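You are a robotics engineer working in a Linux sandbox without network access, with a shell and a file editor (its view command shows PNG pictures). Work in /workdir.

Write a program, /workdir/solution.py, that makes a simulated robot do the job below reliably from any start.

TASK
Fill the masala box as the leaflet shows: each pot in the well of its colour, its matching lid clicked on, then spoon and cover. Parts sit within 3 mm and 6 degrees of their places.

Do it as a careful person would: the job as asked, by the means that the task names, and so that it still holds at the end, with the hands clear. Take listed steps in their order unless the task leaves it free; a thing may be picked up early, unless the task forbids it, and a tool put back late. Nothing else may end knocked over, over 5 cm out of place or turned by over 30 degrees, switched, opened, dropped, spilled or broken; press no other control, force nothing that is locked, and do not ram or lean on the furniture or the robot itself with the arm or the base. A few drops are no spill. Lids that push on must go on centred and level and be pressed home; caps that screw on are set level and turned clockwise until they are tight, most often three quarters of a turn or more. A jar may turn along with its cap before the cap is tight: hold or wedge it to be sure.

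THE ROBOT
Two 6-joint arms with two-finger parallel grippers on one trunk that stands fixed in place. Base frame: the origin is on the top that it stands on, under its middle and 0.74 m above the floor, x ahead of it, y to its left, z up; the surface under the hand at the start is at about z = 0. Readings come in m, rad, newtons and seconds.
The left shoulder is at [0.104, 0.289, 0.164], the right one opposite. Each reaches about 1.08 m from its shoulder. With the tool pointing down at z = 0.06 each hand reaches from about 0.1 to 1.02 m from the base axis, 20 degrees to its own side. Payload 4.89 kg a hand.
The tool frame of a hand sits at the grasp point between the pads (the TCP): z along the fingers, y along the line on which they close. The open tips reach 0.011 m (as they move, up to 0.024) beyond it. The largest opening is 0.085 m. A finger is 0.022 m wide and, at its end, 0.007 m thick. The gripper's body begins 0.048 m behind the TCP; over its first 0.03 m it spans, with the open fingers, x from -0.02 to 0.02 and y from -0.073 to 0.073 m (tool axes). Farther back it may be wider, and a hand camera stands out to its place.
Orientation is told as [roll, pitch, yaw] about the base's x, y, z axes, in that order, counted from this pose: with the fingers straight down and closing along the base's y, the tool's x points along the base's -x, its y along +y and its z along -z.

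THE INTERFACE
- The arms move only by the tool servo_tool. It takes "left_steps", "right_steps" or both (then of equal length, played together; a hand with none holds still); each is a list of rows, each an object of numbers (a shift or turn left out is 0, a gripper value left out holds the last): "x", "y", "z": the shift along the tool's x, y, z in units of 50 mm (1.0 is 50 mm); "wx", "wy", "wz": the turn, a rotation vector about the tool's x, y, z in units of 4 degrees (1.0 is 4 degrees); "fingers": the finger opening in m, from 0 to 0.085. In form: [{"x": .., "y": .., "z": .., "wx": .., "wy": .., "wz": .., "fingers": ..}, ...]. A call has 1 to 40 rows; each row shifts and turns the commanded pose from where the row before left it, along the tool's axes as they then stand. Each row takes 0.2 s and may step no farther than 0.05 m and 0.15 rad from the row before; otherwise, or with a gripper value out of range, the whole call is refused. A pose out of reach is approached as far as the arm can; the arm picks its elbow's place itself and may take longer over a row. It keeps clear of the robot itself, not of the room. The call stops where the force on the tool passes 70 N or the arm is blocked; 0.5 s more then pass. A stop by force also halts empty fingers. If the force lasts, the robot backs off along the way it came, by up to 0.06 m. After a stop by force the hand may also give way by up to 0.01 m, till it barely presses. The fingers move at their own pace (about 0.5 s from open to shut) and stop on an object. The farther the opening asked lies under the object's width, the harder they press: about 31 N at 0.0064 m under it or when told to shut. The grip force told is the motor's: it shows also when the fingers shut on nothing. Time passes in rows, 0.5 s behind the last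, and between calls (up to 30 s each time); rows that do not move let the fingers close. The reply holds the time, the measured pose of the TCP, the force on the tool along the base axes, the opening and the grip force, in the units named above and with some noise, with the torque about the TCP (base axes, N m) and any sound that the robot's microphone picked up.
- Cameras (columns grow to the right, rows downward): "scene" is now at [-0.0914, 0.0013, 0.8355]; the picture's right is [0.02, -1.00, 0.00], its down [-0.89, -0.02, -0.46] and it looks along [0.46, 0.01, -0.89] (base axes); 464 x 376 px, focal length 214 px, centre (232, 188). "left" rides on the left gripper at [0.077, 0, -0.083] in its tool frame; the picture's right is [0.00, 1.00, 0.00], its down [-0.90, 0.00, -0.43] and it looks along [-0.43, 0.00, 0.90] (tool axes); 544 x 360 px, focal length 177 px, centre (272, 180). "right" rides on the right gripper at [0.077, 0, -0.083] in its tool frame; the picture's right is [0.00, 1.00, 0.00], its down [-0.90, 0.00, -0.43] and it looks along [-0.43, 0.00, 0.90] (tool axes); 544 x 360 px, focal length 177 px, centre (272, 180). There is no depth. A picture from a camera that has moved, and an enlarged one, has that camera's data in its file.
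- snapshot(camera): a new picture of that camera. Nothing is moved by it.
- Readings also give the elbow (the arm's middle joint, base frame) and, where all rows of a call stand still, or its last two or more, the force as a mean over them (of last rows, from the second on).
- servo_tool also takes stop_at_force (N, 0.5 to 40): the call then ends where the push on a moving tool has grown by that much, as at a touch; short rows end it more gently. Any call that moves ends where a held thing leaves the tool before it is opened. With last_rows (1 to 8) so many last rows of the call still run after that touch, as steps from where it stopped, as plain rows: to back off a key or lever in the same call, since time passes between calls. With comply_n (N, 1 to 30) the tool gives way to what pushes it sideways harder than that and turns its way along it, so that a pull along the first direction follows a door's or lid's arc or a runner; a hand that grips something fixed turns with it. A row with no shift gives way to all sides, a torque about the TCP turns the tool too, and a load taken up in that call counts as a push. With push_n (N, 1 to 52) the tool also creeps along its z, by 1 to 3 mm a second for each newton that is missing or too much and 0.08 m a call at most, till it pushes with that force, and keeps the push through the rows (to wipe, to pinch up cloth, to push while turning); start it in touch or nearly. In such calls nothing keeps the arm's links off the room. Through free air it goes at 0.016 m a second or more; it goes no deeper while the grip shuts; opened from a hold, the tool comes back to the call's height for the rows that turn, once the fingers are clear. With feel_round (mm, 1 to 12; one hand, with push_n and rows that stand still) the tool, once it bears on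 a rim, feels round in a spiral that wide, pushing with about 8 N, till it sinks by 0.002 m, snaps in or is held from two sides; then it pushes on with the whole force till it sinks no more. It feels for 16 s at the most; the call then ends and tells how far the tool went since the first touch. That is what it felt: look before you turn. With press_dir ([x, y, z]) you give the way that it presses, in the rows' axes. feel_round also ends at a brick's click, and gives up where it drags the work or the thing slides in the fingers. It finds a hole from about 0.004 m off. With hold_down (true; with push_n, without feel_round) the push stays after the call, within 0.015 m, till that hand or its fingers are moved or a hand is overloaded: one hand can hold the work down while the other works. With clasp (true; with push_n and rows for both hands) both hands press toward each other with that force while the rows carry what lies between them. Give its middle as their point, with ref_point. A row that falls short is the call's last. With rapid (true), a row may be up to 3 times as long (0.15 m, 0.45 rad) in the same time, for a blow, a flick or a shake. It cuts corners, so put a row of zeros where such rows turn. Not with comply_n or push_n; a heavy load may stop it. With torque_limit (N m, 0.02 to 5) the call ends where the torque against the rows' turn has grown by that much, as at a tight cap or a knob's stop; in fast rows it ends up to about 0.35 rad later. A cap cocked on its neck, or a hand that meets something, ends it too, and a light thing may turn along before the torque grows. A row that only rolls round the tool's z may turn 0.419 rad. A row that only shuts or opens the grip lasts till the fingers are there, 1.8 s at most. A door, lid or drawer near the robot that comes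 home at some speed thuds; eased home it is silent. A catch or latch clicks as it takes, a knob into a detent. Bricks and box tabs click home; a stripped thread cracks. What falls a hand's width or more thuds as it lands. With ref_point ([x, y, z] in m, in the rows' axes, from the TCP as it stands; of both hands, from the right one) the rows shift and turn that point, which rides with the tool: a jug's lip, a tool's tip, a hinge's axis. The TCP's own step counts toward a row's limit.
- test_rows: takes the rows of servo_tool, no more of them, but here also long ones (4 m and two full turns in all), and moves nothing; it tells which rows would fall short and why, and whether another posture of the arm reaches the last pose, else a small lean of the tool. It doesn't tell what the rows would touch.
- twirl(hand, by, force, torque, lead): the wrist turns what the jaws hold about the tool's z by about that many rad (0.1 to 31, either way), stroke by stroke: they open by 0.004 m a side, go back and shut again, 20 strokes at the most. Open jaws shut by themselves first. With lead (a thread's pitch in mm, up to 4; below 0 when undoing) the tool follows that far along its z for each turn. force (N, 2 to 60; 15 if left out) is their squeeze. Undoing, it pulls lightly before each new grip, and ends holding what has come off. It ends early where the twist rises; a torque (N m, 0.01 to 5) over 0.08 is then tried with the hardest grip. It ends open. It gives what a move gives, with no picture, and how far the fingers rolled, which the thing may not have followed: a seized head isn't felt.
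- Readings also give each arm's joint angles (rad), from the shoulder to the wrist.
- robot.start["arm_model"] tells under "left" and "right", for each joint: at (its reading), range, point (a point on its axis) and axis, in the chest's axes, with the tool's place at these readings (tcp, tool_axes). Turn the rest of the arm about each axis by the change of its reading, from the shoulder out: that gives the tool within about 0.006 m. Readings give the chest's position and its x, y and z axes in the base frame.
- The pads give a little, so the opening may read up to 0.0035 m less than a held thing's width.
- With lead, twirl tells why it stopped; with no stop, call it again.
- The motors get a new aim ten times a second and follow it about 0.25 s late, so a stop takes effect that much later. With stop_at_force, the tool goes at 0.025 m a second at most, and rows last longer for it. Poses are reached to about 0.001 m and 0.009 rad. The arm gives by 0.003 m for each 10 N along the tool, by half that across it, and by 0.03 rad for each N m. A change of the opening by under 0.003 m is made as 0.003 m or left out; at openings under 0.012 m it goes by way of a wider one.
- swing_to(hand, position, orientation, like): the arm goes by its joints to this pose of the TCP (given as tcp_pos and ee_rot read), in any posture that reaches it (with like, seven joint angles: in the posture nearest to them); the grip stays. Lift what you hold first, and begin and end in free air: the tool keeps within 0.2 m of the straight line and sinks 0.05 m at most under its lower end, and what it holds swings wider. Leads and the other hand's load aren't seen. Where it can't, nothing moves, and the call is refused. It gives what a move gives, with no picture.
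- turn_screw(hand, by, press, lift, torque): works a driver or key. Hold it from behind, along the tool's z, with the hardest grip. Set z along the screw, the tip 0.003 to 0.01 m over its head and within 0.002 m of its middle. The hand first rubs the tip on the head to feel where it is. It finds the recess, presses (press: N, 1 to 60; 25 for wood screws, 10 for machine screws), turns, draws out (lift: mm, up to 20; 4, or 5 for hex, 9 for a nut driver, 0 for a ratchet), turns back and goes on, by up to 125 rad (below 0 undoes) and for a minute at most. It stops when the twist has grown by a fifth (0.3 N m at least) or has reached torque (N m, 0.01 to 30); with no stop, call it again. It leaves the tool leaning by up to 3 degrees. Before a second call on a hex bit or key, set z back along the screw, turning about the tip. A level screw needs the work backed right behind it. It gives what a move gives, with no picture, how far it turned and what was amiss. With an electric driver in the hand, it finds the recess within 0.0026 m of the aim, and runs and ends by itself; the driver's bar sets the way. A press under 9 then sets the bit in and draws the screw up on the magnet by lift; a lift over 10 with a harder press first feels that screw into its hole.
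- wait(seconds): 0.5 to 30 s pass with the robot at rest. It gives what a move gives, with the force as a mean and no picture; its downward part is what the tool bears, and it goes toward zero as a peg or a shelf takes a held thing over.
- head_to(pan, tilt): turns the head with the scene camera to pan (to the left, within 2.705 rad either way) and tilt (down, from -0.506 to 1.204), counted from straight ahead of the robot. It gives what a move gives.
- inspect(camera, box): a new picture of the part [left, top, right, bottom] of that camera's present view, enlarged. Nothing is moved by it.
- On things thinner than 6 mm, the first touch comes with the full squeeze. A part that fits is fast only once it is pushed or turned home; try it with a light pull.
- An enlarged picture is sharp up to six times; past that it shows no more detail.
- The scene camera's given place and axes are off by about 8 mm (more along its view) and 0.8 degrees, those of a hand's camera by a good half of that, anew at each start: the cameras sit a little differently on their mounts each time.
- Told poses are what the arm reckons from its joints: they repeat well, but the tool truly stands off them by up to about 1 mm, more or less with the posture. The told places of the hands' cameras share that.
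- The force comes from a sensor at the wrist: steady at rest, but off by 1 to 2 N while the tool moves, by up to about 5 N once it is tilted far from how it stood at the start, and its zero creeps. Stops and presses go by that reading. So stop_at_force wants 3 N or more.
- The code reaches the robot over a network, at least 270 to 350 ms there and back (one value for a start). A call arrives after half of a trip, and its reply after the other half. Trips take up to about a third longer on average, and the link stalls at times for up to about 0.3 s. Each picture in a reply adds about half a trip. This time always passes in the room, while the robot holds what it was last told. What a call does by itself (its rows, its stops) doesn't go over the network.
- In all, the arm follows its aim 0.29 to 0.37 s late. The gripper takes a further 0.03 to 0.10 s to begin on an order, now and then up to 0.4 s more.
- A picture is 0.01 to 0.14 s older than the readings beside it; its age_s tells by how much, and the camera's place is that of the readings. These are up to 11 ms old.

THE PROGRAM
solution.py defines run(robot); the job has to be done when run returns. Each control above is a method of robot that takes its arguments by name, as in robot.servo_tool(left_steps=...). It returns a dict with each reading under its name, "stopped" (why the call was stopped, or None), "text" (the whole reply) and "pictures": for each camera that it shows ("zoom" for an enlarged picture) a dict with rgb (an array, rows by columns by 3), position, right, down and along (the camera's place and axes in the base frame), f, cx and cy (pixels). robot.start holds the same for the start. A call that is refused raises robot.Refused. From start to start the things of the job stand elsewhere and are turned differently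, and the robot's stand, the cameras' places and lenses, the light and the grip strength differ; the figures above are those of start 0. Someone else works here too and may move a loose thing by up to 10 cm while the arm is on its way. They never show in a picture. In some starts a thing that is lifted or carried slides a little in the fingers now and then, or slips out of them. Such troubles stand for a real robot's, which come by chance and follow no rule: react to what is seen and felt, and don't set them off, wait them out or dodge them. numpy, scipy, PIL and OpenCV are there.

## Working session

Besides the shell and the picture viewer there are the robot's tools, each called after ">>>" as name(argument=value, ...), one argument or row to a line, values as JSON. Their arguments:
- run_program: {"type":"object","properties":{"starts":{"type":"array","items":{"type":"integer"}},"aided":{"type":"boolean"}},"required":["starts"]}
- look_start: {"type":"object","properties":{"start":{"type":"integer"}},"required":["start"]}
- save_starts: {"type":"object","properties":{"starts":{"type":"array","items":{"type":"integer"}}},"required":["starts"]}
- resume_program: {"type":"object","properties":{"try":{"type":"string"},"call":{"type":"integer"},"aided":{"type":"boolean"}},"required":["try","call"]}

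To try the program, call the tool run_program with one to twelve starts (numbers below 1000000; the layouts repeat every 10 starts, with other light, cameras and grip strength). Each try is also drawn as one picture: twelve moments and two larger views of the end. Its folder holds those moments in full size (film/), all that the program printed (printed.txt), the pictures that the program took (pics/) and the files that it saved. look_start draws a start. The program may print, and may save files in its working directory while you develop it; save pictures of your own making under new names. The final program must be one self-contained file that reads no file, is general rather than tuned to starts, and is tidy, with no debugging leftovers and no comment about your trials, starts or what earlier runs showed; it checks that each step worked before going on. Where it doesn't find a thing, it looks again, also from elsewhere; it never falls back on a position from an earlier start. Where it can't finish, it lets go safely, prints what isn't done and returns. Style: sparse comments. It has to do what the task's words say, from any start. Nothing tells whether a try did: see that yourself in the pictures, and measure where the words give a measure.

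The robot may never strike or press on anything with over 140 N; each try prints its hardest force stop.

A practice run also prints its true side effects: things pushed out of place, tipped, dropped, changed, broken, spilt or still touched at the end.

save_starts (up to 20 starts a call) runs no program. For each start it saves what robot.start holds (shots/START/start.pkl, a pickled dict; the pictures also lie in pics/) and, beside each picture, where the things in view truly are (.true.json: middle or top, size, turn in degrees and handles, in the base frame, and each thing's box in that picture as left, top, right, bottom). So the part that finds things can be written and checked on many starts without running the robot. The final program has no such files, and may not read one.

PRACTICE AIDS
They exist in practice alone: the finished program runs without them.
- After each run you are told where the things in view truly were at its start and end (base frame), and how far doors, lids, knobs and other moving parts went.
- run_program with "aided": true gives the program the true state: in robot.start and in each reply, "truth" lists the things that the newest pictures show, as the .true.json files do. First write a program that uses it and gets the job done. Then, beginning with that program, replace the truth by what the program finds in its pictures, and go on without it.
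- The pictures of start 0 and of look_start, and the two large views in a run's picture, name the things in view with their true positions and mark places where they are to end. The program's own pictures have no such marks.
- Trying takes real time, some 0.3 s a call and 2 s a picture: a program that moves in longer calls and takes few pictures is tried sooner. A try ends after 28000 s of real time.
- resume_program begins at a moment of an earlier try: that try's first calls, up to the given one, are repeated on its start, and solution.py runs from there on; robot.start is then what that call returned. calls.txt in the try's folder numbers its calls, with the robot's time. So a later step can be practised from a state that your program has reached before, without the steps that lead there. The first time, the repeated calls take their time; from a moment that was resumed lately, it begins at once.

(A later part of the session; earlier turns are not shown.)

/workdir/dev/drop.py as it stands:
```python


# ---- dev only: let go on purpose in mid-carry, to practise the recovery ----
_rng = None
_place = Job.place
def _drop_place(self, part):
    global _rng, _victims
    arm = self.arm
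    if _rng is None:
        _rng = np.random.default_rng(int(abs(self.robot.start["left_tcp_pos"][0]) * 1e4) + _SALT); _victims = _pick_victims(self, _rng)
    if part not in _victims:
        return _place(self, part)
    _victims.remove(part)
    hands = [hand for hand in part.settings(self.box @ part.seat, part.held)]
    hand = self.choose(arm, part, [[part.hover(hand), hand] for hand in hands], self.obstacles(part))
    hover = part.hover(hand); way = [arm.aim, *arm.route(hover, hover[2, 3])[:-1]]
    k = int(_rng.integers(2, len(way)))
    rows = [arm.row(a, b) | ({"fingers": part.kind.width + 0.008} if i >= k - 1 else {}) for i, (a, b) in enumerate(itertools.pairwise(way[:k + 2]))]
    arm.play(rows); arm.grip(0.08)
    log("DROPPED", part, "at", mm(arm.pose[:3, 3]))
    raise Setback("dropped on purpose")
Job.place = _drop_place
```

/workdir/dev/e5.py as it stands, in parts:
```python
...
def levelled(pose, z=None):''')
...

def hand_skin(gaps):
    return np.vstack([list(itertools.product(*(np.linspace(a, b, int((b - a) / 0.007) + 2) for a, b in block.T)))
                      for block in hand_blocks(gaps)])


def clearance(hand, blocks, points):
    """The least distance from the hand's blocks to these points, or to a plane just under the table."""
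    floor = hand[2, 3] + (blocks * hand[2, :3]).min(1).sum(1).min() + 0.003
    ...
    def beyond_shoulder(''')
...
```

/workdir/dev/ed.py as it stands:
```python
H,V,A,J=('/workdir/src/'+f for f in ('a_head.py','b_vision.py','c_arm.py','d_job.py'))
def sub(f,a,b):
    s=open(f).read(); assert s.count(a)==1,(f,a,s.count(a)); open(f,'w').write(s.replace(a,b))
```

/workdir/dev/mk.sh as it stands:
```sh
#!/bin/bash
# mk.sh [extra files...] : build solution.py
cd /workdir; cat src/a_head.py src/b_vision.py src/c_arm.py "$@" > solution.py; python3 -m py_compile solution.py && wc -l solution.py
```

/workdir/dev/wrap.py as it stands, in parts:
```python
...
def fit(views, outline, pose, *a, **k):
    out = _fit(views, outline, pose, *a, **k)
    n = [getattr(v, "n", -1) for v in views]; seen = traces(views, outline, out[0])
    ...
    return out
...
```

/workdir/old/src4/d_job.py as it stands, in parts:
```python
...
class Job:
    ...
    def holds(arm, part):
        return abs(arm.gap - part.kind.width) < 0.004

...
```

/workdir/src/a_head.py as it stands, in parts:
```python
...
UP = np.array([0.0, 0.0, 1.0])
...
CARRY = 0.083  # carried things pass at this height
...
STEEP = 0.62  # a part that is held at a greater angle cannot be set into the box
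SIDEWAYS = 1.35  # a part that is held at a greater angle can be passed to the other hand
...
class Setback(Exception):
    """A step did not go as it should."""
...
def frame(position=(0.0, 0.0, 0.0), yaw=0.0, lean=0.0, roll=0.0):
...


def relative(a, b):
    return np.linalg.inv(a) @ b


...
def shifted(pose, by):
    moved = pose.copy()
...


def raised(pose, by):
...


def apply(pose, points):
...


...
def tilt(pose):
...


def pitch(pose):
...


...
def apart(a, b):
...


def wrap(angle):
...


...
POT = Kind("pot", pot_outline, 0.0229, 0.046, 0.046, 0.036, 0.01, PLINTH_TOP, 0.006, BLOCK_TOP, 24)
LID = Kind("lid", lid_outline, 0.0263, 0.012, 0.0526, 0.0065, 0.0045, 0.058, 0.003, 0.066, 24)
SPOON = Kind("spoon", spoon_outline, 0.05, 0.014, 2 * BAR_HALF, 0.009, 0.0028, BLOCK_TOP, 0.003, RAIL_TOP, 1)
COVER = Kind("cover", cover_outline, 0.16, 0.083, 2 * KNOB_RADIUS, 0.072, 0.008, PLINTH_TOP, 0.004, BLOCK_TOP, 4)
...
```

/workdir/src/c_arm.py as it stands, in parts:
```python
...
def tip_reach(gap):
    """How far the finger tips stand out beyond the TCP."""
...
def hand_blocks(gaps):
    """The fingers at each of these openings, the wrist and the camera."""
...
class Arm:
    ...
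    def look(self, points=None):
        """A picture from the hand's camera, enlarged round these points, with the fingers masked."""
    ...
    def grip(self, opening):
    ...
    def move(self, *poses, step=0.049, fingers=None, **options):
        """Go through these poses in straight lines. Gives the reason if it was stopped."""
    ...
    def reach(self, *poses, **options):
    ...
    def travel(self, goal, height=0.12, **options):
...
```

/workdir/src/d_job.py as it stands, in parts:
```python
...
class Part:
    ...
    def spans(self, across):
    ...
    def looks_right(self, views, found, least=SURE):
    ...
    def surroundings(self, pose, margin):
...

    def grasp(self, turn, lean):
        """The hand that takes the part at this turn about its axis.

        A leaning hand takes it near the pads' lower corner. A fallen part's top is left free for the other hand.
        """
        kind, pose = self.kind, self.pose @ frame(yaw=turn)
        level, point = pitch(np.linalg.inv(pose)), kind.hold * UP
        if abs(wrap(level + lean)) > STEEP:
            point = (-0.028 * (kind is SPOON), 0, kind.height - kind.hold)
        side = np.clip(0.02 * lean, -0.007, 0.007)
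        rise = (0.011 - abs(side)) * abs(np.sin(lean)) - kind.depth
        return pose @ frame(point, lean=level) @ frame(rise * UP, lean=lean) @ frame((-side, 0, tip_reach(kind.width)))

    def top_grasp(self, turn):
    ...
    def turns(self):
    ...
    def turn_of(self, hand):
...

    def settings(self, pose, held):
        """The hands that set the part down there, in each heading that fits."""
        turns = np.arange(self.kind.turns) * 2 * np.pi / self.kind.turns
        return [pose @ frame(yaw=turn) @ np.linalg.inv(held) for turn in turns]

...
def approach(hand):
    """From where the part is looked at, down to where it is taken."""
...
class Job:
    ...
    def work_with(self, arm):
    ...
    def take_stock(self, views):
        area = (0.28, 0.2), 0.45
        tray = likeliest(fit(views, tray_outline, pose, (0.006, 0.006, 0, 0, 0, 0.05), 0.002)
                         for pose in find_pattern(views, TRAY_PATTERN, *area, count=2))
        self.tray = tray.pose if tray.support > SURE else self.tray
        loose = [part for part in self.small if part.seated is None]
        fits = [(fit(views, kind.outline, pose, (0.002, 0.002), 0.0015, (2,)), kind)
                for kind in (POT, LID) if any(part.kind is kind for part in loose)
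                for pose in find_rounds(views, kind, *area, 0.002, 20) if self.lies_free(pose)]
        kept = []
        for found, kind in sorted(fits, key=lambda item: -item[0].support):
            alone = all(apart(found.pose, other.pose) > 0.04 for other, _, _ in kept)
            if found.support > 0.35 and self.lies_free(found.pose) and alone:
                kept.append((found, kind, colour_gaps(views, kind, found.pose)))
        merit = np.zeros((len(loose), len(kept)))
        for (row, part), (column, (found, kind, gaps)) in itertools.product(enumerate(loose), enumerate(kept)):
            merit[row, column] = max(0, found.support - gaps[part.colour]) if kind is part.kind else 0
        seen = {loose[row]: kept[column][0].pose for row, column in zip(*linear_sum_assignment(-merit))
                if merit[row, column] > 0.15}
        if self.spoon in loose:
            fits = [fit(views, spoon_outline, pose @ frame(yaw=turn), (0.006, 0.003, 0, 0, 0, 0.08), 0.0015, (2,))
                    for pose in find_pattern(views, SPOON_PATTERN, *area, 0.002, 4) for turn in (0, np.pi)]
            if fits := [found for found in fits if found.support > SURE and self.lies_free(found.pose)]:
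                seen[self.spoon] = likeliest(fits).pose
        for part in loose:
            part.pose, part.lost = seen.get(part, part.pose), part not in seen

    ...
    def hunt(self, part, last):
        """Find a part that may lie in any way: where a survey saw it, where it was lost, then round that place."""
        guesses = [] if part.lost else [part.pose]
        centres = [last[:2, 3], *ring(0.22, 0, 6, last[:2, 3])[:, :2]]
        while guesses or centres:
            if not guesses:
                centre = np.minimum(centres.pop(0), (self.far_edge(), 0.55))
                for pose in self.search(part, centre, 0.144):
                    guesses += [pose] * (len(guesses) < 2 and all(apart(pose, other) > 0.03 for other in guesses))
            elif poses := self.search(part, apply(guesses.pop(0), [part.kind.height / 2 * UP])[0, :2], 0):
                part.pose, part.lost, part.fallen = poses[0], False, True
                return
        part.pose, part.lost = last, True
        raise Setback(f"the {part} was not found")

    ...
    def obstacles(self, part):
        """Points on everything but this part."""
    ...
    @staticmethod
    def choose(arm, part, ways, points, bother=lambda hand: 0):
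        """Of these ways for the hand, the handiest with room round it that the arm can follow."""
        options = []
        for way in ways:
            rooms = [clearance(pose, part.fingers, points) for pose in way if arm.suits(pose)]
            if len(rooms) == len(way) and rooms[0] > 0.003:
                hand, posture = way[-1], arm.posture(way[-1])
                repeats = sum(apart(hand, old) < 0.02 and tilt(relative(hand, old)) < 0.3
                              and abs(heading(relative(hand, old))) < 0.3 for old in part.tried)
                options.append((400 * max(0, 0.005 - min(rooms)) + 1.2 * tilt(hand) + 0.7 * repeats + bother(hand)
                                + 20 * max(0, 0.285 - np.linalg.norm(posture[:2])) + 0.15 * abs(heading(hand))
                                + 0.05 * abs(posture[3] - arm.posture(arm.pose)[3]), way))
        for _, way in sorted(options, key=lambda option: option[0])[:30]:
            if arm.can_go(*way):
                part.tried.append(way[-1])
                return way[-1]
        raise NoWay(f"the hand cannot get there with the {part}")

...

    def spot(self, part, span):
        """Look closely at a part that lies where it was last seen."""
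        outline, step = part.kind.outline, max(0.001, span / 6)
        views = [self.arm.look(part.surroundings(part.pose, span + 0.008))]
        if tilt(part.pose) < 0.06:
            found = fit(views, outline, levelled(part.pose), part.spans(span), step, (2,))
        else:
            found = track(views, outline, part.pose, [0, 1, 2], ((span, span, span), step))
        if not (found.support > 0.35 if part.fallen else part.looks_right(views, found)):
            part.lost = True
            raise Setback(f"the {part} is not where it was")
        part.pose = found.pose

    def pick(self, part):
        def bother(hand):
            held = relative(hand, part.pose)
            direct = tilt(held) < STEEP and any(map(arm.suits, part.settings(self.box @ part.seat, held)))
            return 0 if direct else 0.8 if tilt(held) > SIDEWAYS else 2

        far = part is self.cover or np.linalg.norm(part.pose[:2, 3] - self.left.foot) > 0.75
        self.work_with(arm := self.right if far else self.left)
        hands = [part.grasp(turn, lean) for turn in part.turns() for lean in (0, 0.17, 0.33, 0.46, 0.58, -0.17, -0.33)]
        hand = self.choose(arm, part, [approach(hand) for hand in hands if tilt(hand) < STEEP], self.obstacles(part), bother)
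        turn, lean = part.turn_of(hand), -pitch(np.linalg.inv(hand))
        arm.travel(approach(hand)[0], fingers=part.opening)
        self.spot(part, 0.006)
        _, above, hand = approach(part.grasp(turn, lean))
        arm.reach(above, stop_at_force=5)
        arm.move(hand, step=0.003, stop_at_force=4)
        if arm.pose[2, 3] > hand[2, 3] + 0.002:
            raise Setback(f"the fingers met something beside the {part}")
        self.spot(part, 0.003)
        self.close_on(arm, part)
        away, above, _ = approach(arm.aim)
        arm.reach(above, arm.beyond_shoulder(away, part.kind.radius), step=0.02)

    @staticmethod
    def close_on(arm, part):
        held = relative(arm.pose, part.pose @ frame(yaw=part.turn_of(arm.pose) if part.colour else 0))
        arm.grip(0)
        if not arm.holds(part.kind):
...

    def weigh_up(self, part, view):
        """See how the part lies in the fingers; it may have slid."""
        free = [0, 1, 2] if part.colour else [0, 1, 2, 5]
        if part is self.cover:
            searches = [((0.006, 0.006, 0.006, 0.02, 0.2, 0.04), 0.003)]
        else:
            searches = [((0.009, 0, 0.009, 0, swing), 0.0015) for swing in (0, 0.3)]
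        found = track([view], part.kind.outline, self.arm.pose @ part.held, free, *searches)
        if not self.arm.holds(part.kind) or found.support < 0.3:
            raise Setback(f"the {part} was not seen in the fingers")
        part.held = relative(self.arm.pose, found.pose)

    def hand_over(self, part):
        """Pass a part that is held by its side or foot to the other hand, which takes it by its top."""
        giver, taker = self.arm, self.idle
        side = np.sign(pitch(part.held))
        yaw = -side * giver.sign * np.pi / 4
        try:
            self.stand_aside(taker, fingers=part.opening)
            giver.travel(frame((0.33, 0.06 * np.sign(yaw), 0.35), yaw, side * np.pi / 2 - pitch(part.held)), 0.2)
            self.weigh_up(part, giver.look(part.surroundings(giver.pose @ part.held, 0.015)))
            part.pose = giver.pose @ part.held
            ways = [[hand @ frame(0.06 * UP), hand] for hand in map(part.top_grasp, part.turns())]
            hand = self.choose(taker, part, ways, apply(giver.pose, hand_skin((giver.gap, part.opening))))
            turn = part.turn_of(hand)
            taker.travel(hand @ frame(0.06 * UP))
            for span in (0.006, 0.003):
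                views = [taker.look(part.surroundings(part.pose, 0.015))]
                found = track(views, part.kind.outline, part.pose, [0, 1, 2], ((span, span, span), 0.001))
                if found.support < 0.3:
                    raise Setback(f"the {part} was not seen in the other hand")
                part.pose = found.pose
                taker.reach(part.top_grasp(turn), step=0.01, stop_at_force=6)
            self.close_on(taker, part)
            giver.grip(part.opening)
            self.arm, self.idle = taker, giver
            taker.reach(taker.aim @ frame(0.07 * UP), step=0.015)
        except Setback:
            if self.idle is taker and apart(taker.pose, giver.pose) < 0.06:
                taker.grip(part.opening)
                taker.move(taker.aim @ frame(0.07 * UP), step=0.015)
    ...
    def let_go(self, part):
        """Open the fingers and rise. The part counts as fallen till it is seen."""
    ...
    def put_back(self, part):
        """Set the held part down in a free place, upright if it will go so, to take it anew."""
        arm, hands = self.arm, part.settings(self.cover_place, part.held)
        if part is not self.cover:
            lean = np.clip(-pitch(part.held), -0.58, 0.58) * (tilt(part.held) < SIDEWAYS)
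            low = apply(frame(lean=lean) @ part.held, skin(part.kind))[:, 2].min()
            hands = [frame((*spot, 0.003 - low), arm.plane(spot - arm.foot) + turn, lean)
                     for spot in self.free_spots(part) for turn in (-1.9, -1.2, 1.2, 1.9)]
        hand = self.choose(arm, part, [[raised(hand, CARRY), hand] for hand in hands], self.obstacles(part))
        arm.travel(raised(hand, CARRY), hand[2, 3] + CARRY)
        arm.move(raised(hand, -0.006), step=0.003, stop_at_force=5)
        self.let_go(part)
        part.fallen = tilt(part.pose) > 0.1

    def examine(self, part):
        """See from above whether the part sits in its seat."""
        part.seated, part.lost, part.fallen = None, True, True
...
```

View /workdir/v/a.png

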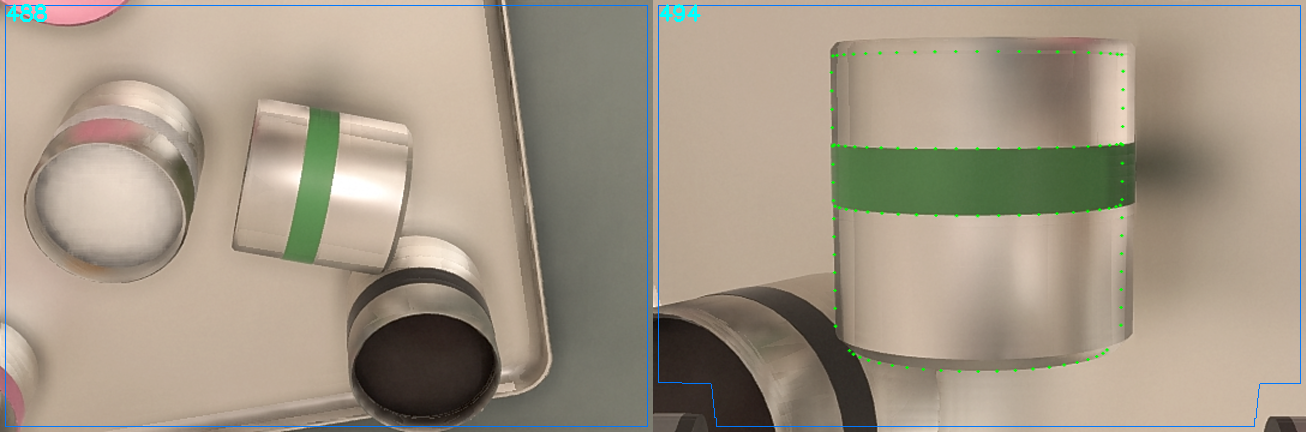

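```bash
cd /workdir/dev; cat > e8.py <<'E'
from ed import *
s=open(J).read()
a=s.index('    def grasp(self, turn, lean):'); b=s.index('    def settings(')
s=s[:a]+'''    def turned(self):
        """Its pose, turned about its axis in each way that the fingers can close on it."""
        count = {POT: 36, LID: 36, SPOON: 2, COVER: 4}[self.kind]
        return [self.pose @ frame(yaw=turn) for turn in np.arange(count) * 2 * np.pi / count]

    def grasps(self):
        """Hands that take the part as it lies, and whether they leave its top free for the other hand.

        A leaning hand takes it near the pads' lower corner.
        """
        kind = self.kind
        top, foot = kind.hold * UP, (-0.028 * (kind is SPOON), 0, kind.height - kind.hold)
        for pose, lean in itertools.product(self.turned(), (0, 0.17, 0.33, 0.46, 0.58, -0.17, -0.33)):
            level, side = pitch(np.linalg.inv(pose)), np.clip(0.02 * lean, -0.007, 0.007)
            rise = (0.011 - abs(side)) * abs(np.sin(lean)) - kind.depth
            for point in (top, foot) if abs(wrap(level + lean)) > SIDEWAYS else (top,):
                tips = pose @ frame(point, lean=level) @ frame(rise * UP, lean=lean)
                if tilt(tips) < STEEP:
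                    yield tips @ frame((-side, 0, tip_reach(kind.width))), point is foot

    def top_grasps(self):
        lift = self.kind.hold - self.kind.depth + tip_reach(self.kind.width)
        return [pose @ frame(lift * UP) for pose in self.turned()]

    def in_hand(self, hand):
        """Its pose in a hand that closes on it; a round part is turned to lie along the hand's axes."""
        held = relative(hand, self.pose)
        held = held @ frame(yaw=np.arctan2(-held[1, 0], held[1, 1]) if self.colour else 0)
        return shifted(held, (0, -held[1, 3], 0))

'''+s[b:]
a=s.index('    def spot(self, part, span):'); b=s.index('    def weigh_up(')
s=s[:a]+'''    def spot(self, part, span):
        """Look closely at a part that lies as and where it was last seen."""
        def outline(eye):
            return (part.kind.outline(eye @ lying[:3, :3]).reshape(-1, 3) @ lying[:3, :3].T).reshape(-1, 6)

        lying = relative(levelled(part.pose), part.pose)
        views = [self.arm.look(part.surroundings(part.pose, span + 0.008))]
        found = fit(views, outline, levelled(part.pose), part.spans(span), max(0.001, span / 6), (2,))
        if not (found.support > 0.35 if part.fallen else part.looks_right(views, found)):
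            part.lost = True
            raise Setback(f"the {part} is not where it was")
        part.pose = found.pose @ lying

    def pick(self, part):
        far = part is self.cover or np.linalg.norm(part.pose[:2, 3] - self.left.foot) > 0.75
        self.work_with(arm := self.right if far else self.left)
        ways, costs = [], []
        for hand, top_free in part.grasps():
            held = relative(hand, part.pose)
            direct = tilt(held) < STEEP and any(map(arm.suits, part.settings(self.box @ part.seat, held)))
            ways.append(approach(hand))
            costs.append(0 if direct else 0.8 if top_free else 2)
        grasp = relative(part.pose, self.choose(arm, part, ways, self.obstacles(part), costs))
        arm.travel(approach(part.pose @ grasp)[0], fingers=part.opening)
        self.spot(part, 0.006)
        _, above, hand = approach(part.pose @ grasp)
        arm.reach(above, stop_at_force=5)
        arm.move(hand, step=0.003, stop_at_force=4)
        if arm.pose[2, 3] > hand[2, 3] + 0.002:
            raise Setback(f"the fingers met something beside the {part}")
        self.spot(part, 0.003)
        self.close_on(arm, part)
        away, above, _ = approach(arm.aim)
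        arm.reach(above, arm.beyond_shoulder(away, part.kind.radius), step=0.02)

    @staticmethod
    def close_on(arm, part):
        held = part.in_hand(arm.pose)
        arm.grip(0)
        if not arm.holds(part.kind):
            part.lost = part.held is None
            raise Setback(f"the fingers missed the {part}")
        part.held, part.tried = held, []
        part.fallen = part.clicked = False

'''+s[b:]
open(J,'w').write(s)
sub(J,'''            giver.travel(frame((0.33, 0.06 * np.sign(yaw), 0.35), yaw, side * np.pi / 2 - pitch(part.held)), 0.2)
''','''            giver.travel(offer, 0.2)
''')
sub(J,'''        yaw = -side * giver.sign * np.pi / 4
''','''        offer = frame((0.355 - 0.025 * side, giver.sign * (0.025 - 0.085 * side), 0.35),
                      -side * giver.sign * np.pi / 4, side * np.pi / 2 - pitch(part.held))
''')
sub(J,'''            ways = [[hand @ frame(0.06 * UP), hand] for hand in map(part.top_grasp, part.turns())]
            hand = self.choose(taker, part, ways, apply(giver.pose, hand_skin((giver.gap, part.opening))))
            turn = part.turn_of(hand)
            taker.travel(hand @ frame(0.06 * UP))
''','''            points = apply(giver.pose, hand_skin(part.fingers))
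            ways = [[hand @ frame(0.06 * UP), hand] for hand in part.top_grasps()
                    if clearance(hand, part.fingers, points) > 0.002]
            grasp = relative(part.pose, self.choose(taker, part, ways, points))
            taker.travel(part.pose @ grasp @ frame(0.06 * UP))
''')
sub(J,'taker.reach(part.top_grasp(turn), step','taker.reach(part.pose @ grasp, step')
sub(A,'''def hand_skin(gaps):
    return np.vstack([list(itertools.product(*(np.linspace(a, b, int((b - a) / 0.007) + 2) for a, b in block.T)))
                      for block in hand_blocks(gaps)])
''','''def hand_skin(blocks):
    return np.vstack([list(itertools.product(*(np.linspace(a, b, int((b - a) / 0.007) + 2) for a, b in block.T)))
                      for block in blocks])
''')
sub(J,'ways, points, bother=lambda hand: 0):','ways, points, costs=None):')
sub(J,'''        for way in ways:
            rooms''','''        for way, cost in zip(ways, costs or itertools.repeat(0)):
            rooms''')
sub(J,'''options.append((400 * max(0, 0.005 - min(rooms)) + 1.2 * tilt(hand) + 0.7 * repeats + bother(hand)''','''options.append((cost + 400 * max(0, 0.005 - min(rooms)) + 1.2 * tilt(hand) + 0.7 * repeats''')
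sub(J,'''                part.pose, part.lost, part.fallen = poses[0], False, True
''','''                part.pose = poses[0] if tilt(poses[0]) > 0.06 else levelled(poses[0])
                part.lost, part.fallen = False, True
''')
sub(J,'''            merit[row, column] = max(0, found.support - gaps[part.colour]) if kind is part.kind else 0
''','''            stayed = part.pose is not None and apart(part.pose, found.pose) < 0.01
            merit[row, column] = max(0, found.support - gaps[part.colour] + 0.25 * stayed) * (kind is part.kind)
''')
sub(J,'''        arm.move(raised(hand, -0.006), step=0.003, stop_at_force=5)
        self.let_go(part)
''','''        arm.move(raised(hand, -0.006), step=0.003, stop_at_force=5)
        if arm.pose[2, 3] > hand[2, 3] + 0.008:
            arm.move(raised(hand, CARRY))
            raise Setback(f"the place for the {part} is not free")
        self.let_go(part)
''')
E
python3 e8.py; cat > d_lids.py <<'E'

_SALT = 1
def _pick_victims(self, rng): return [self.small[7 + k] for k in rng.choice(4, 3, replace=False)] + [self.small[int(rng.integers(3, 7))]]
_att2 = Job.attend
def _attend2(self, part):
    if part is self.small[11]: raise Setback("dev stop")
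    return _att2(self, part)
Job.attend = _attend2
E
cd ..; dev/mk.sh src/d_job.py dev/wrap.py dev/drop.py dev/d_lids.py
```

```text
1629 solution.py
```

>>> run_program(
  starts=[2,5,7,11,14,16],
  aided=true,
)

```text
start 2: the program ran to its end; ended at 79 s after 45 calls; force stops 0; side effects: none; picture: runs/020_start2/film.png
truly, at the start (base frame, m): masala box base middle [0.27, -0.085, 0.022], turned -70.0 degrees; turmeric pot middle [0.409, 0.279, 0.027], turned -90.0 degrees; chilli pot middle [0.338, 0.357, 0.027], turned -90.0 degrees; fenugreek pot middle [0.409, 0.123, 0.027], turned -90.0 degrees; cumin pot middle [0.338, 0.201, 0.027], turned -90.0 degrees; mustard pot middle [0.424, 0.356, 0.027], turned 8.0 degrees; salt pot middle [0.338, 0.279, 0.027], turned -90.0 degrees; rock salt pot middle [0.42, 0.189, 0.027], turned 17.0 degrees; wooden spice spoon middle [0.232, 0.357, 0.011], turned 0.0 degrees; masala box cover middle [0.305, -0.428, 0.042], turned 99.0 degrees; yellow spice lid middle [0.197, 0.201, 0.01], turned 90.0 degrees; red spice lid middle [0.268, 0.123, 0.01], turned 90.0 degrees; green spice lid middle [0.338, 0.123, 0.01], turned 90.0 degrees; brown spice lid middle [0.047, 0.261, 0.006], turned -85.0 degrees; black spice lid middle [0.268, 0.201, 0.01], turned 90.0 degrees; white spice lid middle [0.197, 0.123, 0.01], turned 90.0 degrees
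truly, at the end (base frame, m): masala box base middle [0.27, -0.085, 0.022], turned -70.0 degrees; turmeric pot middle [0.409, 0.279, 0.027], turned -90.0 degrees; chilli pot middle [0.338, 0.357, 0.027], turned -90.0 degrees; fenugreek pot middle [0.409, 0.123, 0.027], turned -90.0 degrees; cumin pot middle [0.338, 0.201, 0.027], turned -90.0 degrees; mustard pot middle [0.424, 0.356, 0.027], turned 8.0 degrees; salt pot middle [0.338, 0.279, 0.027], turned -90.0 degrees; rock salt pot middle [0.42, 0.189, 0.027], turned 17.0 degrees; wooden spice spoon middle [0.232, 0.357, 0.011], turned 0.0 degrees; masala box cover middle [0.305, -0.428, 0.042], turned 99.0 degrees; yellow spice lid middle [0.197, 0.201, 0.01], turned 90.0 degrees; red spice lid middle [0.268, 0.123, 0.01], turned 90.0 degrees; green spice lid middle [0.338, 0.123, 0.01], turned 90.0 degrees; brown spice lid middle [0.047, 0.261, 0.006], turned -85.0 degrees; black spice lid middle [0.268, 0.201, 0.01], turned 90.0 degrees; white spice lid middle [0.197, 0.123, 0.01], turned 90.0 degrees
CRASH    ~~~^^^^^^^^^^^^^^^
  File "solution.py", line 1101, in survey
    self.take_stock(views)
    ~~~~~~~~~~~~~~~^^^^^^^
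  File "solution.py", line 1552, in new
    t = _time.process_time(); out = old(self, *a, **k)
                                    ~~~^^^^^^^^^^^^^^^
  File "solution.py", line 1128, in take_stock
    merit[row, column] = max(0, found.support - gaps[part.colour] + 0.25 * stayed) * (kind is part.kind)
                                                ~~~~^^^^^^^^^^^^^
KeyError: ''

start 5: the program ran to its end; ended at 82 s after 45 calls; force stops 0; side effects: none; picture: runs/020_start5/film.png
truly, at the start (base frame, m): masala box base middle [0.253, -0.039, 0.022], turned -82.0 degrees; turmeric pot middle [0.409, 0.329, 0.027], turned -90.0 degrees; chilli pot middle [0.338, 0.394, 0.027], turned -177.0 degrees; fenugreek pot middle [0.426, 0.181, 0.027], turned 81.0 degrees; cumin pot middle [0.338, 0.251, 0.027], turned -90.0 degrees; mustard pot middle [0.409, 0.407, 0.027], turned -90.0 degrees; salt pot middle [0.338, 0.329, 0.027], turned -90.0 degrees; rock salt pot middle [0.409, 0.251, 0.027], turned -90.0 degrees; wooden spice spoon middle [0.232, 0.407, 0.011], turned 0.0 degrees; masala box cover middle [0.317, -0.338, 0.042], turned -91.0 degrees; yellow spice lid middle [0.197, 0.251, 0.01], turned 90.0 degrees; red spice lid middle [0.268, 0.173, 0.01], turned 90.0 degrees; green spice lid middle [0.338, 0.173, 0.01], turned 90.0 degrees; black spice lid middle [0.268, 0.251, 0.01], turned 90.0 degrees; white spice lid middle [0.197, 0.173, 0.01], turned 90.0 degrees; pink spice lid middle [0.256, 0.343, 0.01], turned -173.0 degrees
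truly, at the end (base frame, m): masala box base middle [0.253, -0.039, 0.022], turned -82.0 degrees; turmeric pot middle [0.409, 0.329, 0.027], turned -90.0 degrees; chilli pot middle [0.338, 0.394, 0.027], turned -177.0 degrees; fenugreek pot middle [0.426, 0.181, 0.027], turned 81.0 degrees; cumin pot middle [0.338, 0.251, 0.027], turned -90.0 degrees; mustard pot middle [0.409, 0.407, 0.027], turned -90.0 degrees; salt pot middle [0.338, 0.329, 0.027], turned -90.0 degrees; rock salt pot middle [0.409, 0.251, 0.027], turned -90.0 degrees; wooden spice spoon middle [0.232, 0.407, 0.011], turned 0.0 degrees; masala box cover middle [0.317, -0.338, 0.042], turned -91.0 degrees; yellow spice lid middle [0.197, 0.251, 0.01], turned 90.0 degrees; red spice lid middle [0.268, 0.173, 0.01], turned 90.0 degrees; green spice lid middle [0.338, 0.173, 0.01], turned 90.0 degrees; brown spice lid middle [0.114, 0.275, 0.006], turned 35.0 degrees; black spice lid middle [0.268, 0.251, 0.01], turned 90.0 degrees; white spice lid middle [0.197, 0.173, 0.01], turned 90.0 degrees
CRASH    ~~~^^^^^^^^^^^^^^^
  File "solution.py", line 1101, in survey
    self.take_stock(views)
    ~~~~~~~~~~~~~~~^^^^^^^
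  File "solution.py", line 1552, in new
    t = _time.process_time(); out = old(self, *a, **k)
                                    ~~~^^^^^^^^^^^^^^^
  File "solution.py", line 1128, in take_stock
    merit[row, column] = max(0, found.support - gaps[part.colour] + 0.25 * stayed) * (kind is part.kind)
                                                ~~~~^^^^^^^^^^^^^
KeyError: ''

start 7: the program ran to its end; ended at 79 s after 45 calls; force stops 0; side effects: none; picture: runs/020_start7/film.png
truly, at the start (base frame, m): masala box base middle [0.323, -0.065, 0.022], turned -90.0 degrees; turmeric pot middle [0.459, 0.279, 0.027], turned -90.0 degrees; chilli pot middle [0.388, 0.357, 0.027], turned -90.0 degrees; fenugreek pot middle [0.459, 0.123, 0.027], turned -90.0 degrees; cumin pot middle [0.388, 0.201, 0.027], turned -90.0 degrees; mustard pot middle [0.459, 0.357, 0.027], turned -90.0 degrees; salt pot middle [0.388, 0.279, 0.027], turned -90.0 degrees; rock salt pot middle [0.459, 0.201, 0.027], turned -90.0 degrees; wooden spice spoon middle [0.282, 0.357, 0.011], turned 0.0 degrees; masala box cover middle [0.338, -0.389, 0.042], turned 46.0 degrees; yellow spice lid middle [0.247, 0.201, 0.01], turned 90.0 degrees; red spice lid middle [0.318, 0.123, 0.01], turned 90.0 degrees; green spice lid middle [0.388, 0.123, 0.01], turned 90.0 degrees; black spice lid middle [0.318, 0.201, 0.01], turned 90.0 degrees; white spice lid middle [0.247, 0.123, 0.01], turned 90.0 degrees; pink spice lid middle [0.318, 0.279, 0.01], turned 90.0 degrees
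truly, at the end (base frame, m): masala box base middle [0.323, -0.065, 0.022], turned -90.0 degrees; turmeric pot middle [0.459, 0.279, 0.027], turned -90.0 degrees; chilli pot middle [0.388, 0.357, 0.027], turned -90.0 degrees; fenugreek pot middle [0.459, 0.123, 0.027], turned -90.0 degrees; cumin pot middle [0.388, 0.201, 0.027], turned -90.0 degrees; mustard pot middle [0.459, 0.357, 0.027], turned -90.0 degrees; salt pot middle [0.388, 0.279, 0.027], turned -90.0 degrees; rock salt pot middle [0.459, 0.201, 0.027], turned -90.0 degrees; wooden spice spoon middle [0.282, 0.357, 0.011], turned 0.0 degrees; masala box cover middle [0.338, -0.389, 0.042], turned 46.0 degrees; yellow spice lid middle [0.247, 0.201, 0.01], turned 90.0 degrees; red spice lid middle [0.318, 0.123, 0.01], turned 90.0 degrees; green spice lid middle [0.388, 0.123, 0.01], turned 90.0 degrees; brown spice lid middle [0.109, 0.293, 0.006], turned 105.0 degrees; black spice lid middle [0.318, 0.201, 0.01], turned 90.0 degrees; white spice lid middle [0.247, 0.123, 0.01], turned 90.0 degrees
CRASH    ~~~^^^^^^^^^^^^^^^
  File "solution.py", line 1101, in survey
    self.take_stock(views)
    ~~~~~~~~~~~~~~~^^^^^^^
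  File "solution.py", line 1552, in new
    t = _time.process_time(); out = old(self, *a, **k)
                                    ~~~^^^^^^^^^^^^^^^
  File "solution.py", line 1128, in take_stock
    merit[row, column] = max(0, found.support - gaps[part.colour] + 0.25 * stayed) * (kind is part.kind)
                                                ~~~~^^^^^^^^^^^^^
KeyError: ''

start 11: the program ran to its end; ended at 84 s after 45 calls; force stops 0; side effects: none; picture: runs/020_start11/film.png
truly, at the start (base frame, m): masala box base middle [0.208, -0.109, 0.022], turned 96.0 degrees; turmeric pot middle [0.409, 0.279, 0.027], turned -90.0 degrees; chilli pot middle [0.338, 0.357, 0.027], turned -90.0 degrees; fenugreek pot middle [0.409, 0.123, 0.027], turned -90.0 degrees; cumin pot middle [0.338, 0.201, 0.027], turned -90.0 degrees; mustard pot middle [0.425, 0.366, 0.027], turned -42.0 degrees; salt pot middle [0.338, 0.279, 0.027], turned -90.0 degrees; rock salt pot middle [0.409, 0.201, 0.027], turned -90.0 degrees; wooden spice spoon middle [0.251, 0.352, 0.011], turned -1.0 degrees; masala box cover middle [0.34, -0.457, 0.042], turned 96.0 degrees; yellow spice lid middle [0.197, 0.201, 0.01], turned 90.0 degrees; red spice lid middle [0.268, 0.123, 0.01], turned 90.0 degrees; green spice lid middle [0.338, 0.123, 0.01], turned 90.0 degrees; brown spice lid middle [0.074, 0.272, 0.006], turned -175.0 degrees; black spice lid middle [0.268, 0.201, 0.01], turned 90.0 degrees; white spice lid middle [0.197, 0.123, 0.01], turned 90.0 degrees
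truly, at the end (base frame, m): masala box base middle [0.208, -0.109, 0.022], turned 96.0 degrees; turmeric pot middle [0.409, 0.279, 0.027], turned -90.0 degrees; chilli pot middle [0.338, 0.357, 0.027], turned -90.0 degrees; fenugreek pot middle [0.409, 0.123, 0.027], turned -90.0 degrees; cumin pot middle [0.338, 0.201, 0.027], turned -90.0 degrees; mustard pot middle [0.425, 0.366, 0.027], turned -42.0 degrees; salt pot middle [0.338, 0.279, 0.027], turned -90.0 degrees; rock salt pot middle [0.409, 0.201, 0.027], turned -90.0 degrees; wooden spice spoon middle [0.251, 0.352, 0.011], turned -1.0 degrees; masala box cover middle [0.34, -0.457, 0.042], turned 96.0 degrees; yellow spice lid middle [0.197, 0.201, 0.01], turned 90.0 degrees; red spice lid middle [0.268, 0.123, 0.01], turned 90.0 degrees; green spice lid middle [0.338, 0.123, 0.01], turned 90.0 degrees; brown spice lid middle [0.074, 0.272, 0.006], turned -175.0 degrees; black spice lid middle [0.268, 0.201, 0.01], turned 90.0 degrees; white spice lid middle [0.197, 0.123, 0.01], turned 90.0 degrees
CRASH    ~~~^^^^^^^^^^^^^^^
  File "solution.py", line 1101, in survey
    self.take_stock(views)
    ~~~~~~~~~~~~~~~^^^^^^^
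  File "solution.py", line 1552, in new
    t = _time.process_time(); out = old(self, *a, **k)
                                    ~~~^^^^^^^^^^^^^^^
  File "solution.py", line 1128, in take_stock
    merit[row, column] = max(0, found.support - gaps[part.colour] + 0.25 * stayed) * (kind is part.kind)
                                                ~~~~^^^^^^^^^^^^^
KeyError: ''

start 14: the program ran to its end; ended at 83 s after 45 calls; force stops 0; side effects: none; picture: runs/020_start14/film.png
truly, at the start (base frame, m): masala box base middle [0.329, 0.083, 0.022], turned -85.0 degrees; turmeric pot middle [0.462, 0.448, 0.027], turned -118.0 degrees; chilli pot middle [0.37, 0.511, 0.027], turned -87.0 degrees; fenugreek pot middle [0.455, 0.282, 0.027], turned -87.0 degrees; cumin pot middle [0.38, 0.356, 0.027], turned -87.0 degrees; mustard pot middle [0.441, 0.516, 0.027], turned -87.0 degrees; salt pot middle [0.375, 0.433, 0.027], turned -87.0 degrees; rock salt pot middle [0.45, 0.36, 0.027], turned -87.0 degrees; wooden spice spoon middle [0.264, 0.505, 0.011], turned 3.0 degrees; masala box cover middle [0.233, -0.219, 0.042], turned 95.0 degrees; yellow spice lid middle [0.239, 0.347, 0.01], turned 93.0 degrees; red spice lid middle [0.314, 0.273, 0.01], turned 93.0 degrees; green spice lid middle [0.385, 0.278, 0.01], turned 93.0 degrees; brown spice lid middle [0.234, 0.425, 0.01], turned 93.0 degrees; black spice lid middle [0.309, 0.351, 0.01], turned 93.0 degrees; white spice lid middle [0.243, 0.269, 0.01], turned 93.0 degrees
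truly, at the end (base frame, m): masala box base middle [0.329, 0.083, 0.022], turned -85.0 degrees; turmeric pot middle [0.462, 0.448, 0.027], turned -118.0 degrees; chilli pot middle [0.37, 0.511, 0.027], turned -87.0 degrees; fenugreek pot middle [0.455, 0.282, 0.027], turned -87.0 degrees; cumin pot middle [0.38, 0.356, 0.027], turned -87.0 degrees; mustard pot middle [0.441, 0.516, 0.027], turned -87.0 degrees; salt pot middle [0.375, 0.433, 0.027], turned -87.0 degrees; rock salt pot middle [0.45, 0.36, 0.027], turned -87.0 degrees; wooden spice spoon middle [0.264, 0.505, 0.011], turned 3.0 degrees; masala box cover middle [0.233, -0.219, 0.042], turned 95.0 degrees; yellow spice lid middle [0.239, 0.347, 0.01], turned 93.0 degrees; red spice lid middle [0.314, 0.273, 0.01], turned 93.0 degrees; green spice lid middle [0.385, 0.278, 0.01], turned 93.0 degrees; brown spice lid middle [0.234, 0.425, 0.01], turned 93.0 degrees; black spice lid middle [0.309, 0.351, 0.01], turned 93.0 degrees; white spice lid middle [0.243, 0.269, 0.01], turned 93.0 degrees
CRASH    ~~~^^^^^^^^^^^^^^^
  File "solution.py", line 1101, in survey
    self.take_stock(views)
    ~~~~~~~~~~~~~~~^^^^^^^
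  File "solution.py", line 1552, in new
    t = _time.process_time(); out = old(self, *a, **k)
                                    ~~~^^^^^^^^^^^^^^^
  File "solution.py", line 1128, in take_stock
    merit[row, column] = max(0, found.support - gaps[part.colour] + 0.25 * stayed) * (kind is part.kind)
                                                ~~~~^^^^^^^^^^^^^
KeyError: ''

start 16: the program ran to its end; ended at 86 s after 45 calls; force stops 0; side effects: none; picture: runs/020_start16/film.png
truly, at the start (base frame, m): masala box base middle [0.204, -0.022, 0.022], turned 86.0 degrees; turmeric pot middle [0.459, 0.329, 0.027], turned -90.0 degrees; chilli pot middle [0.388, 0.407, 0.027], turned -90.0 degrees; fenugreek pot middle [0.459, 0.173, 0.027], turned -90.0 degrees; cumin pot middle [0.388, 0.251, 0.027], turned -90.0 degrees; mustard pot middle [0.477, 0.4, 0.027], turned -123.0 degrees; salt pot middle [0.388, 0.329, 0.027], turned -90.0 degrees; rock salt pot middle [0.459, 0.251, 0.027], turned -90.0 degrees; wooden spice spoon middle [0.299, 0.413, 0.011], turned 167.0 degrees; masala box cover middle [0.338, -0.384, 0.042], turned 0.0 degrees; yellow spice lid middle [0.247, 0.251, 0.01], turned 90.0 degrees; red spice lid middle [0.318, 0.173, 0.01], turned 90.0 degrees; green spice lid middle [0.388, 0.173, 0.01], turned 90.0 degrees; black spice lid middle [0.318, 0.251, 0.01], turned 90.0 degrees; white spice lid middle [0.247, 0.173, 0.01], turned 90.0 degrees; pink spice lid middle [0.318, 0.329, 0.01], turned 90.0 degrees
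truly, at the end (base frame, m): masala box base middle [0.204, -0.022, 0.022], turned 86.0 degrees; turmeric pot middle [0.459, 0.329, 0.027], turned -90.0 degrees; chilli pot middle [0.388, 0.407, 0.027], turned -90.0 degrees; fenugreek pot middle [0.459, 0.173, 0.027], turned -90.0 degrees; cumin pot middle [0.388, 0.251, 0.027], turned -90.0 degrees; mustard pot middle [0.477, 0.4, 0.027], turned -123.0 degrees; salt pot middle [0.388, 0.329, 0.027], turned -90.0 degrees; rock salt pot middle [0.459, 0.251, 0.027], turned -90.0 degrees; wooden spice spoon middle [0.299, 0.413, 0.011], turned 167.0 degrees; masala box cover middle [0.338, -0.384, 0.042], turned 0.0 degrees; yellow spice lid middle [0.247, 0.251, 0.01], turned 90.0 degrees; red spice lid middle [0.318, 0.173, 0.01], turned 90.0 degrees; green spice lid middle [0.388, 0.173, 0.01], turned 90.0 degrees; brown spice lid middle [0.137, 0.299, 0.006], turned -37.0 degrees; black spice lid middle [0.318, 0.251, 0.01], turned 90.0 degrees; white spice lid middle [0.247, 0.173, 0.01], turned 90.0 degrees
CRASH    ~~~^^^^^^^^^^^^^^^
  File "solution.py", line 1101, in survey
    self.take_stock(views)
    ~~~~~~~~~~~~~~~^^^^^^^
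  File "solution.py", line 1552, in new
    t = _time.process_time(); out = old(self, *a, **k)
                                    ~~~^^^^^^^^^^^^^^^
  File "solution.py", line 1128, in take_stock
    merit[row, column] = max(0, found.support - gaps[part.colour] + 0.25 * stayed) * (kind is part.kind)
                                                ~~~~^^^^^^^^^^^^^
KeyError: ''
```

```bash
cd /workdir; ls; ls dev src runs | head -100; wc -l src/*.py; grep -n "merit" src/d_job.py
```

```text
__pycache__
dev
mont.py
old
pics
runs
shots
solution.py
src
start0
v
dev:
base.py
c1.py
d_lids.py
d_pots.py
dd.py
drop.py
e1.py
e2.py
e3.py
e4.py
e5.py
e6.py
e7.py
e8.py
ed.py
geo.py
geo2.py
lg.py
m1.py
m2.py
m3.py
met.py
mk.sh
scan.pkl
show.sh
sum.sh
t1.py
t10.py
t11.py
t12.py
t13.py
t14.py
t15.py
t16.py
t2.log
t2.py
t3.py
t4.py
t5.py
t6.py
t7.py
t8.py
t9.py
true.pkl
vw.py
wrap.py
x1.py
x2.py
x3.py

runs:
002_start1
003_start0
004_start0
005_start0
006_start0
006_start1
006_start2
006_start3
006_start4
006_start5
006_start6
006_start7
006_start8
006_start9
007_start0
008_start0
009_start0
010_start0
011_start0
012_start0
013_start0
014_start0
014_start1
014_start3
015_start0
016_start0
016_start1
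016_start2
016_start3
016_start4
016_start6
017_start1
017_start22
017_start26
017_start33
017_start5
017_start7
017_start8
017_start9
018_start0
018_start11
018_start2
018_start3
018_start5
018_start7
018_start8
018_start9
019_start0
  289 src/a_head.py
  391 src/b_vision.py
  162 src/c_arm.py
  651 src/d_job.py
 1493 total
283:        merit = np.zeros((len(loose), len(kept)))
286:            merit[row, column] = max(0, found.support - gaps[part.colour] + 0.25 * stayed) * (kind is part.kind)
287:        seen = {loose[row]: kept[column][0].pose for row, column in zip(*linear_sum_assignment(-merit))
288:                if merit[row, column] > 0.15}
```

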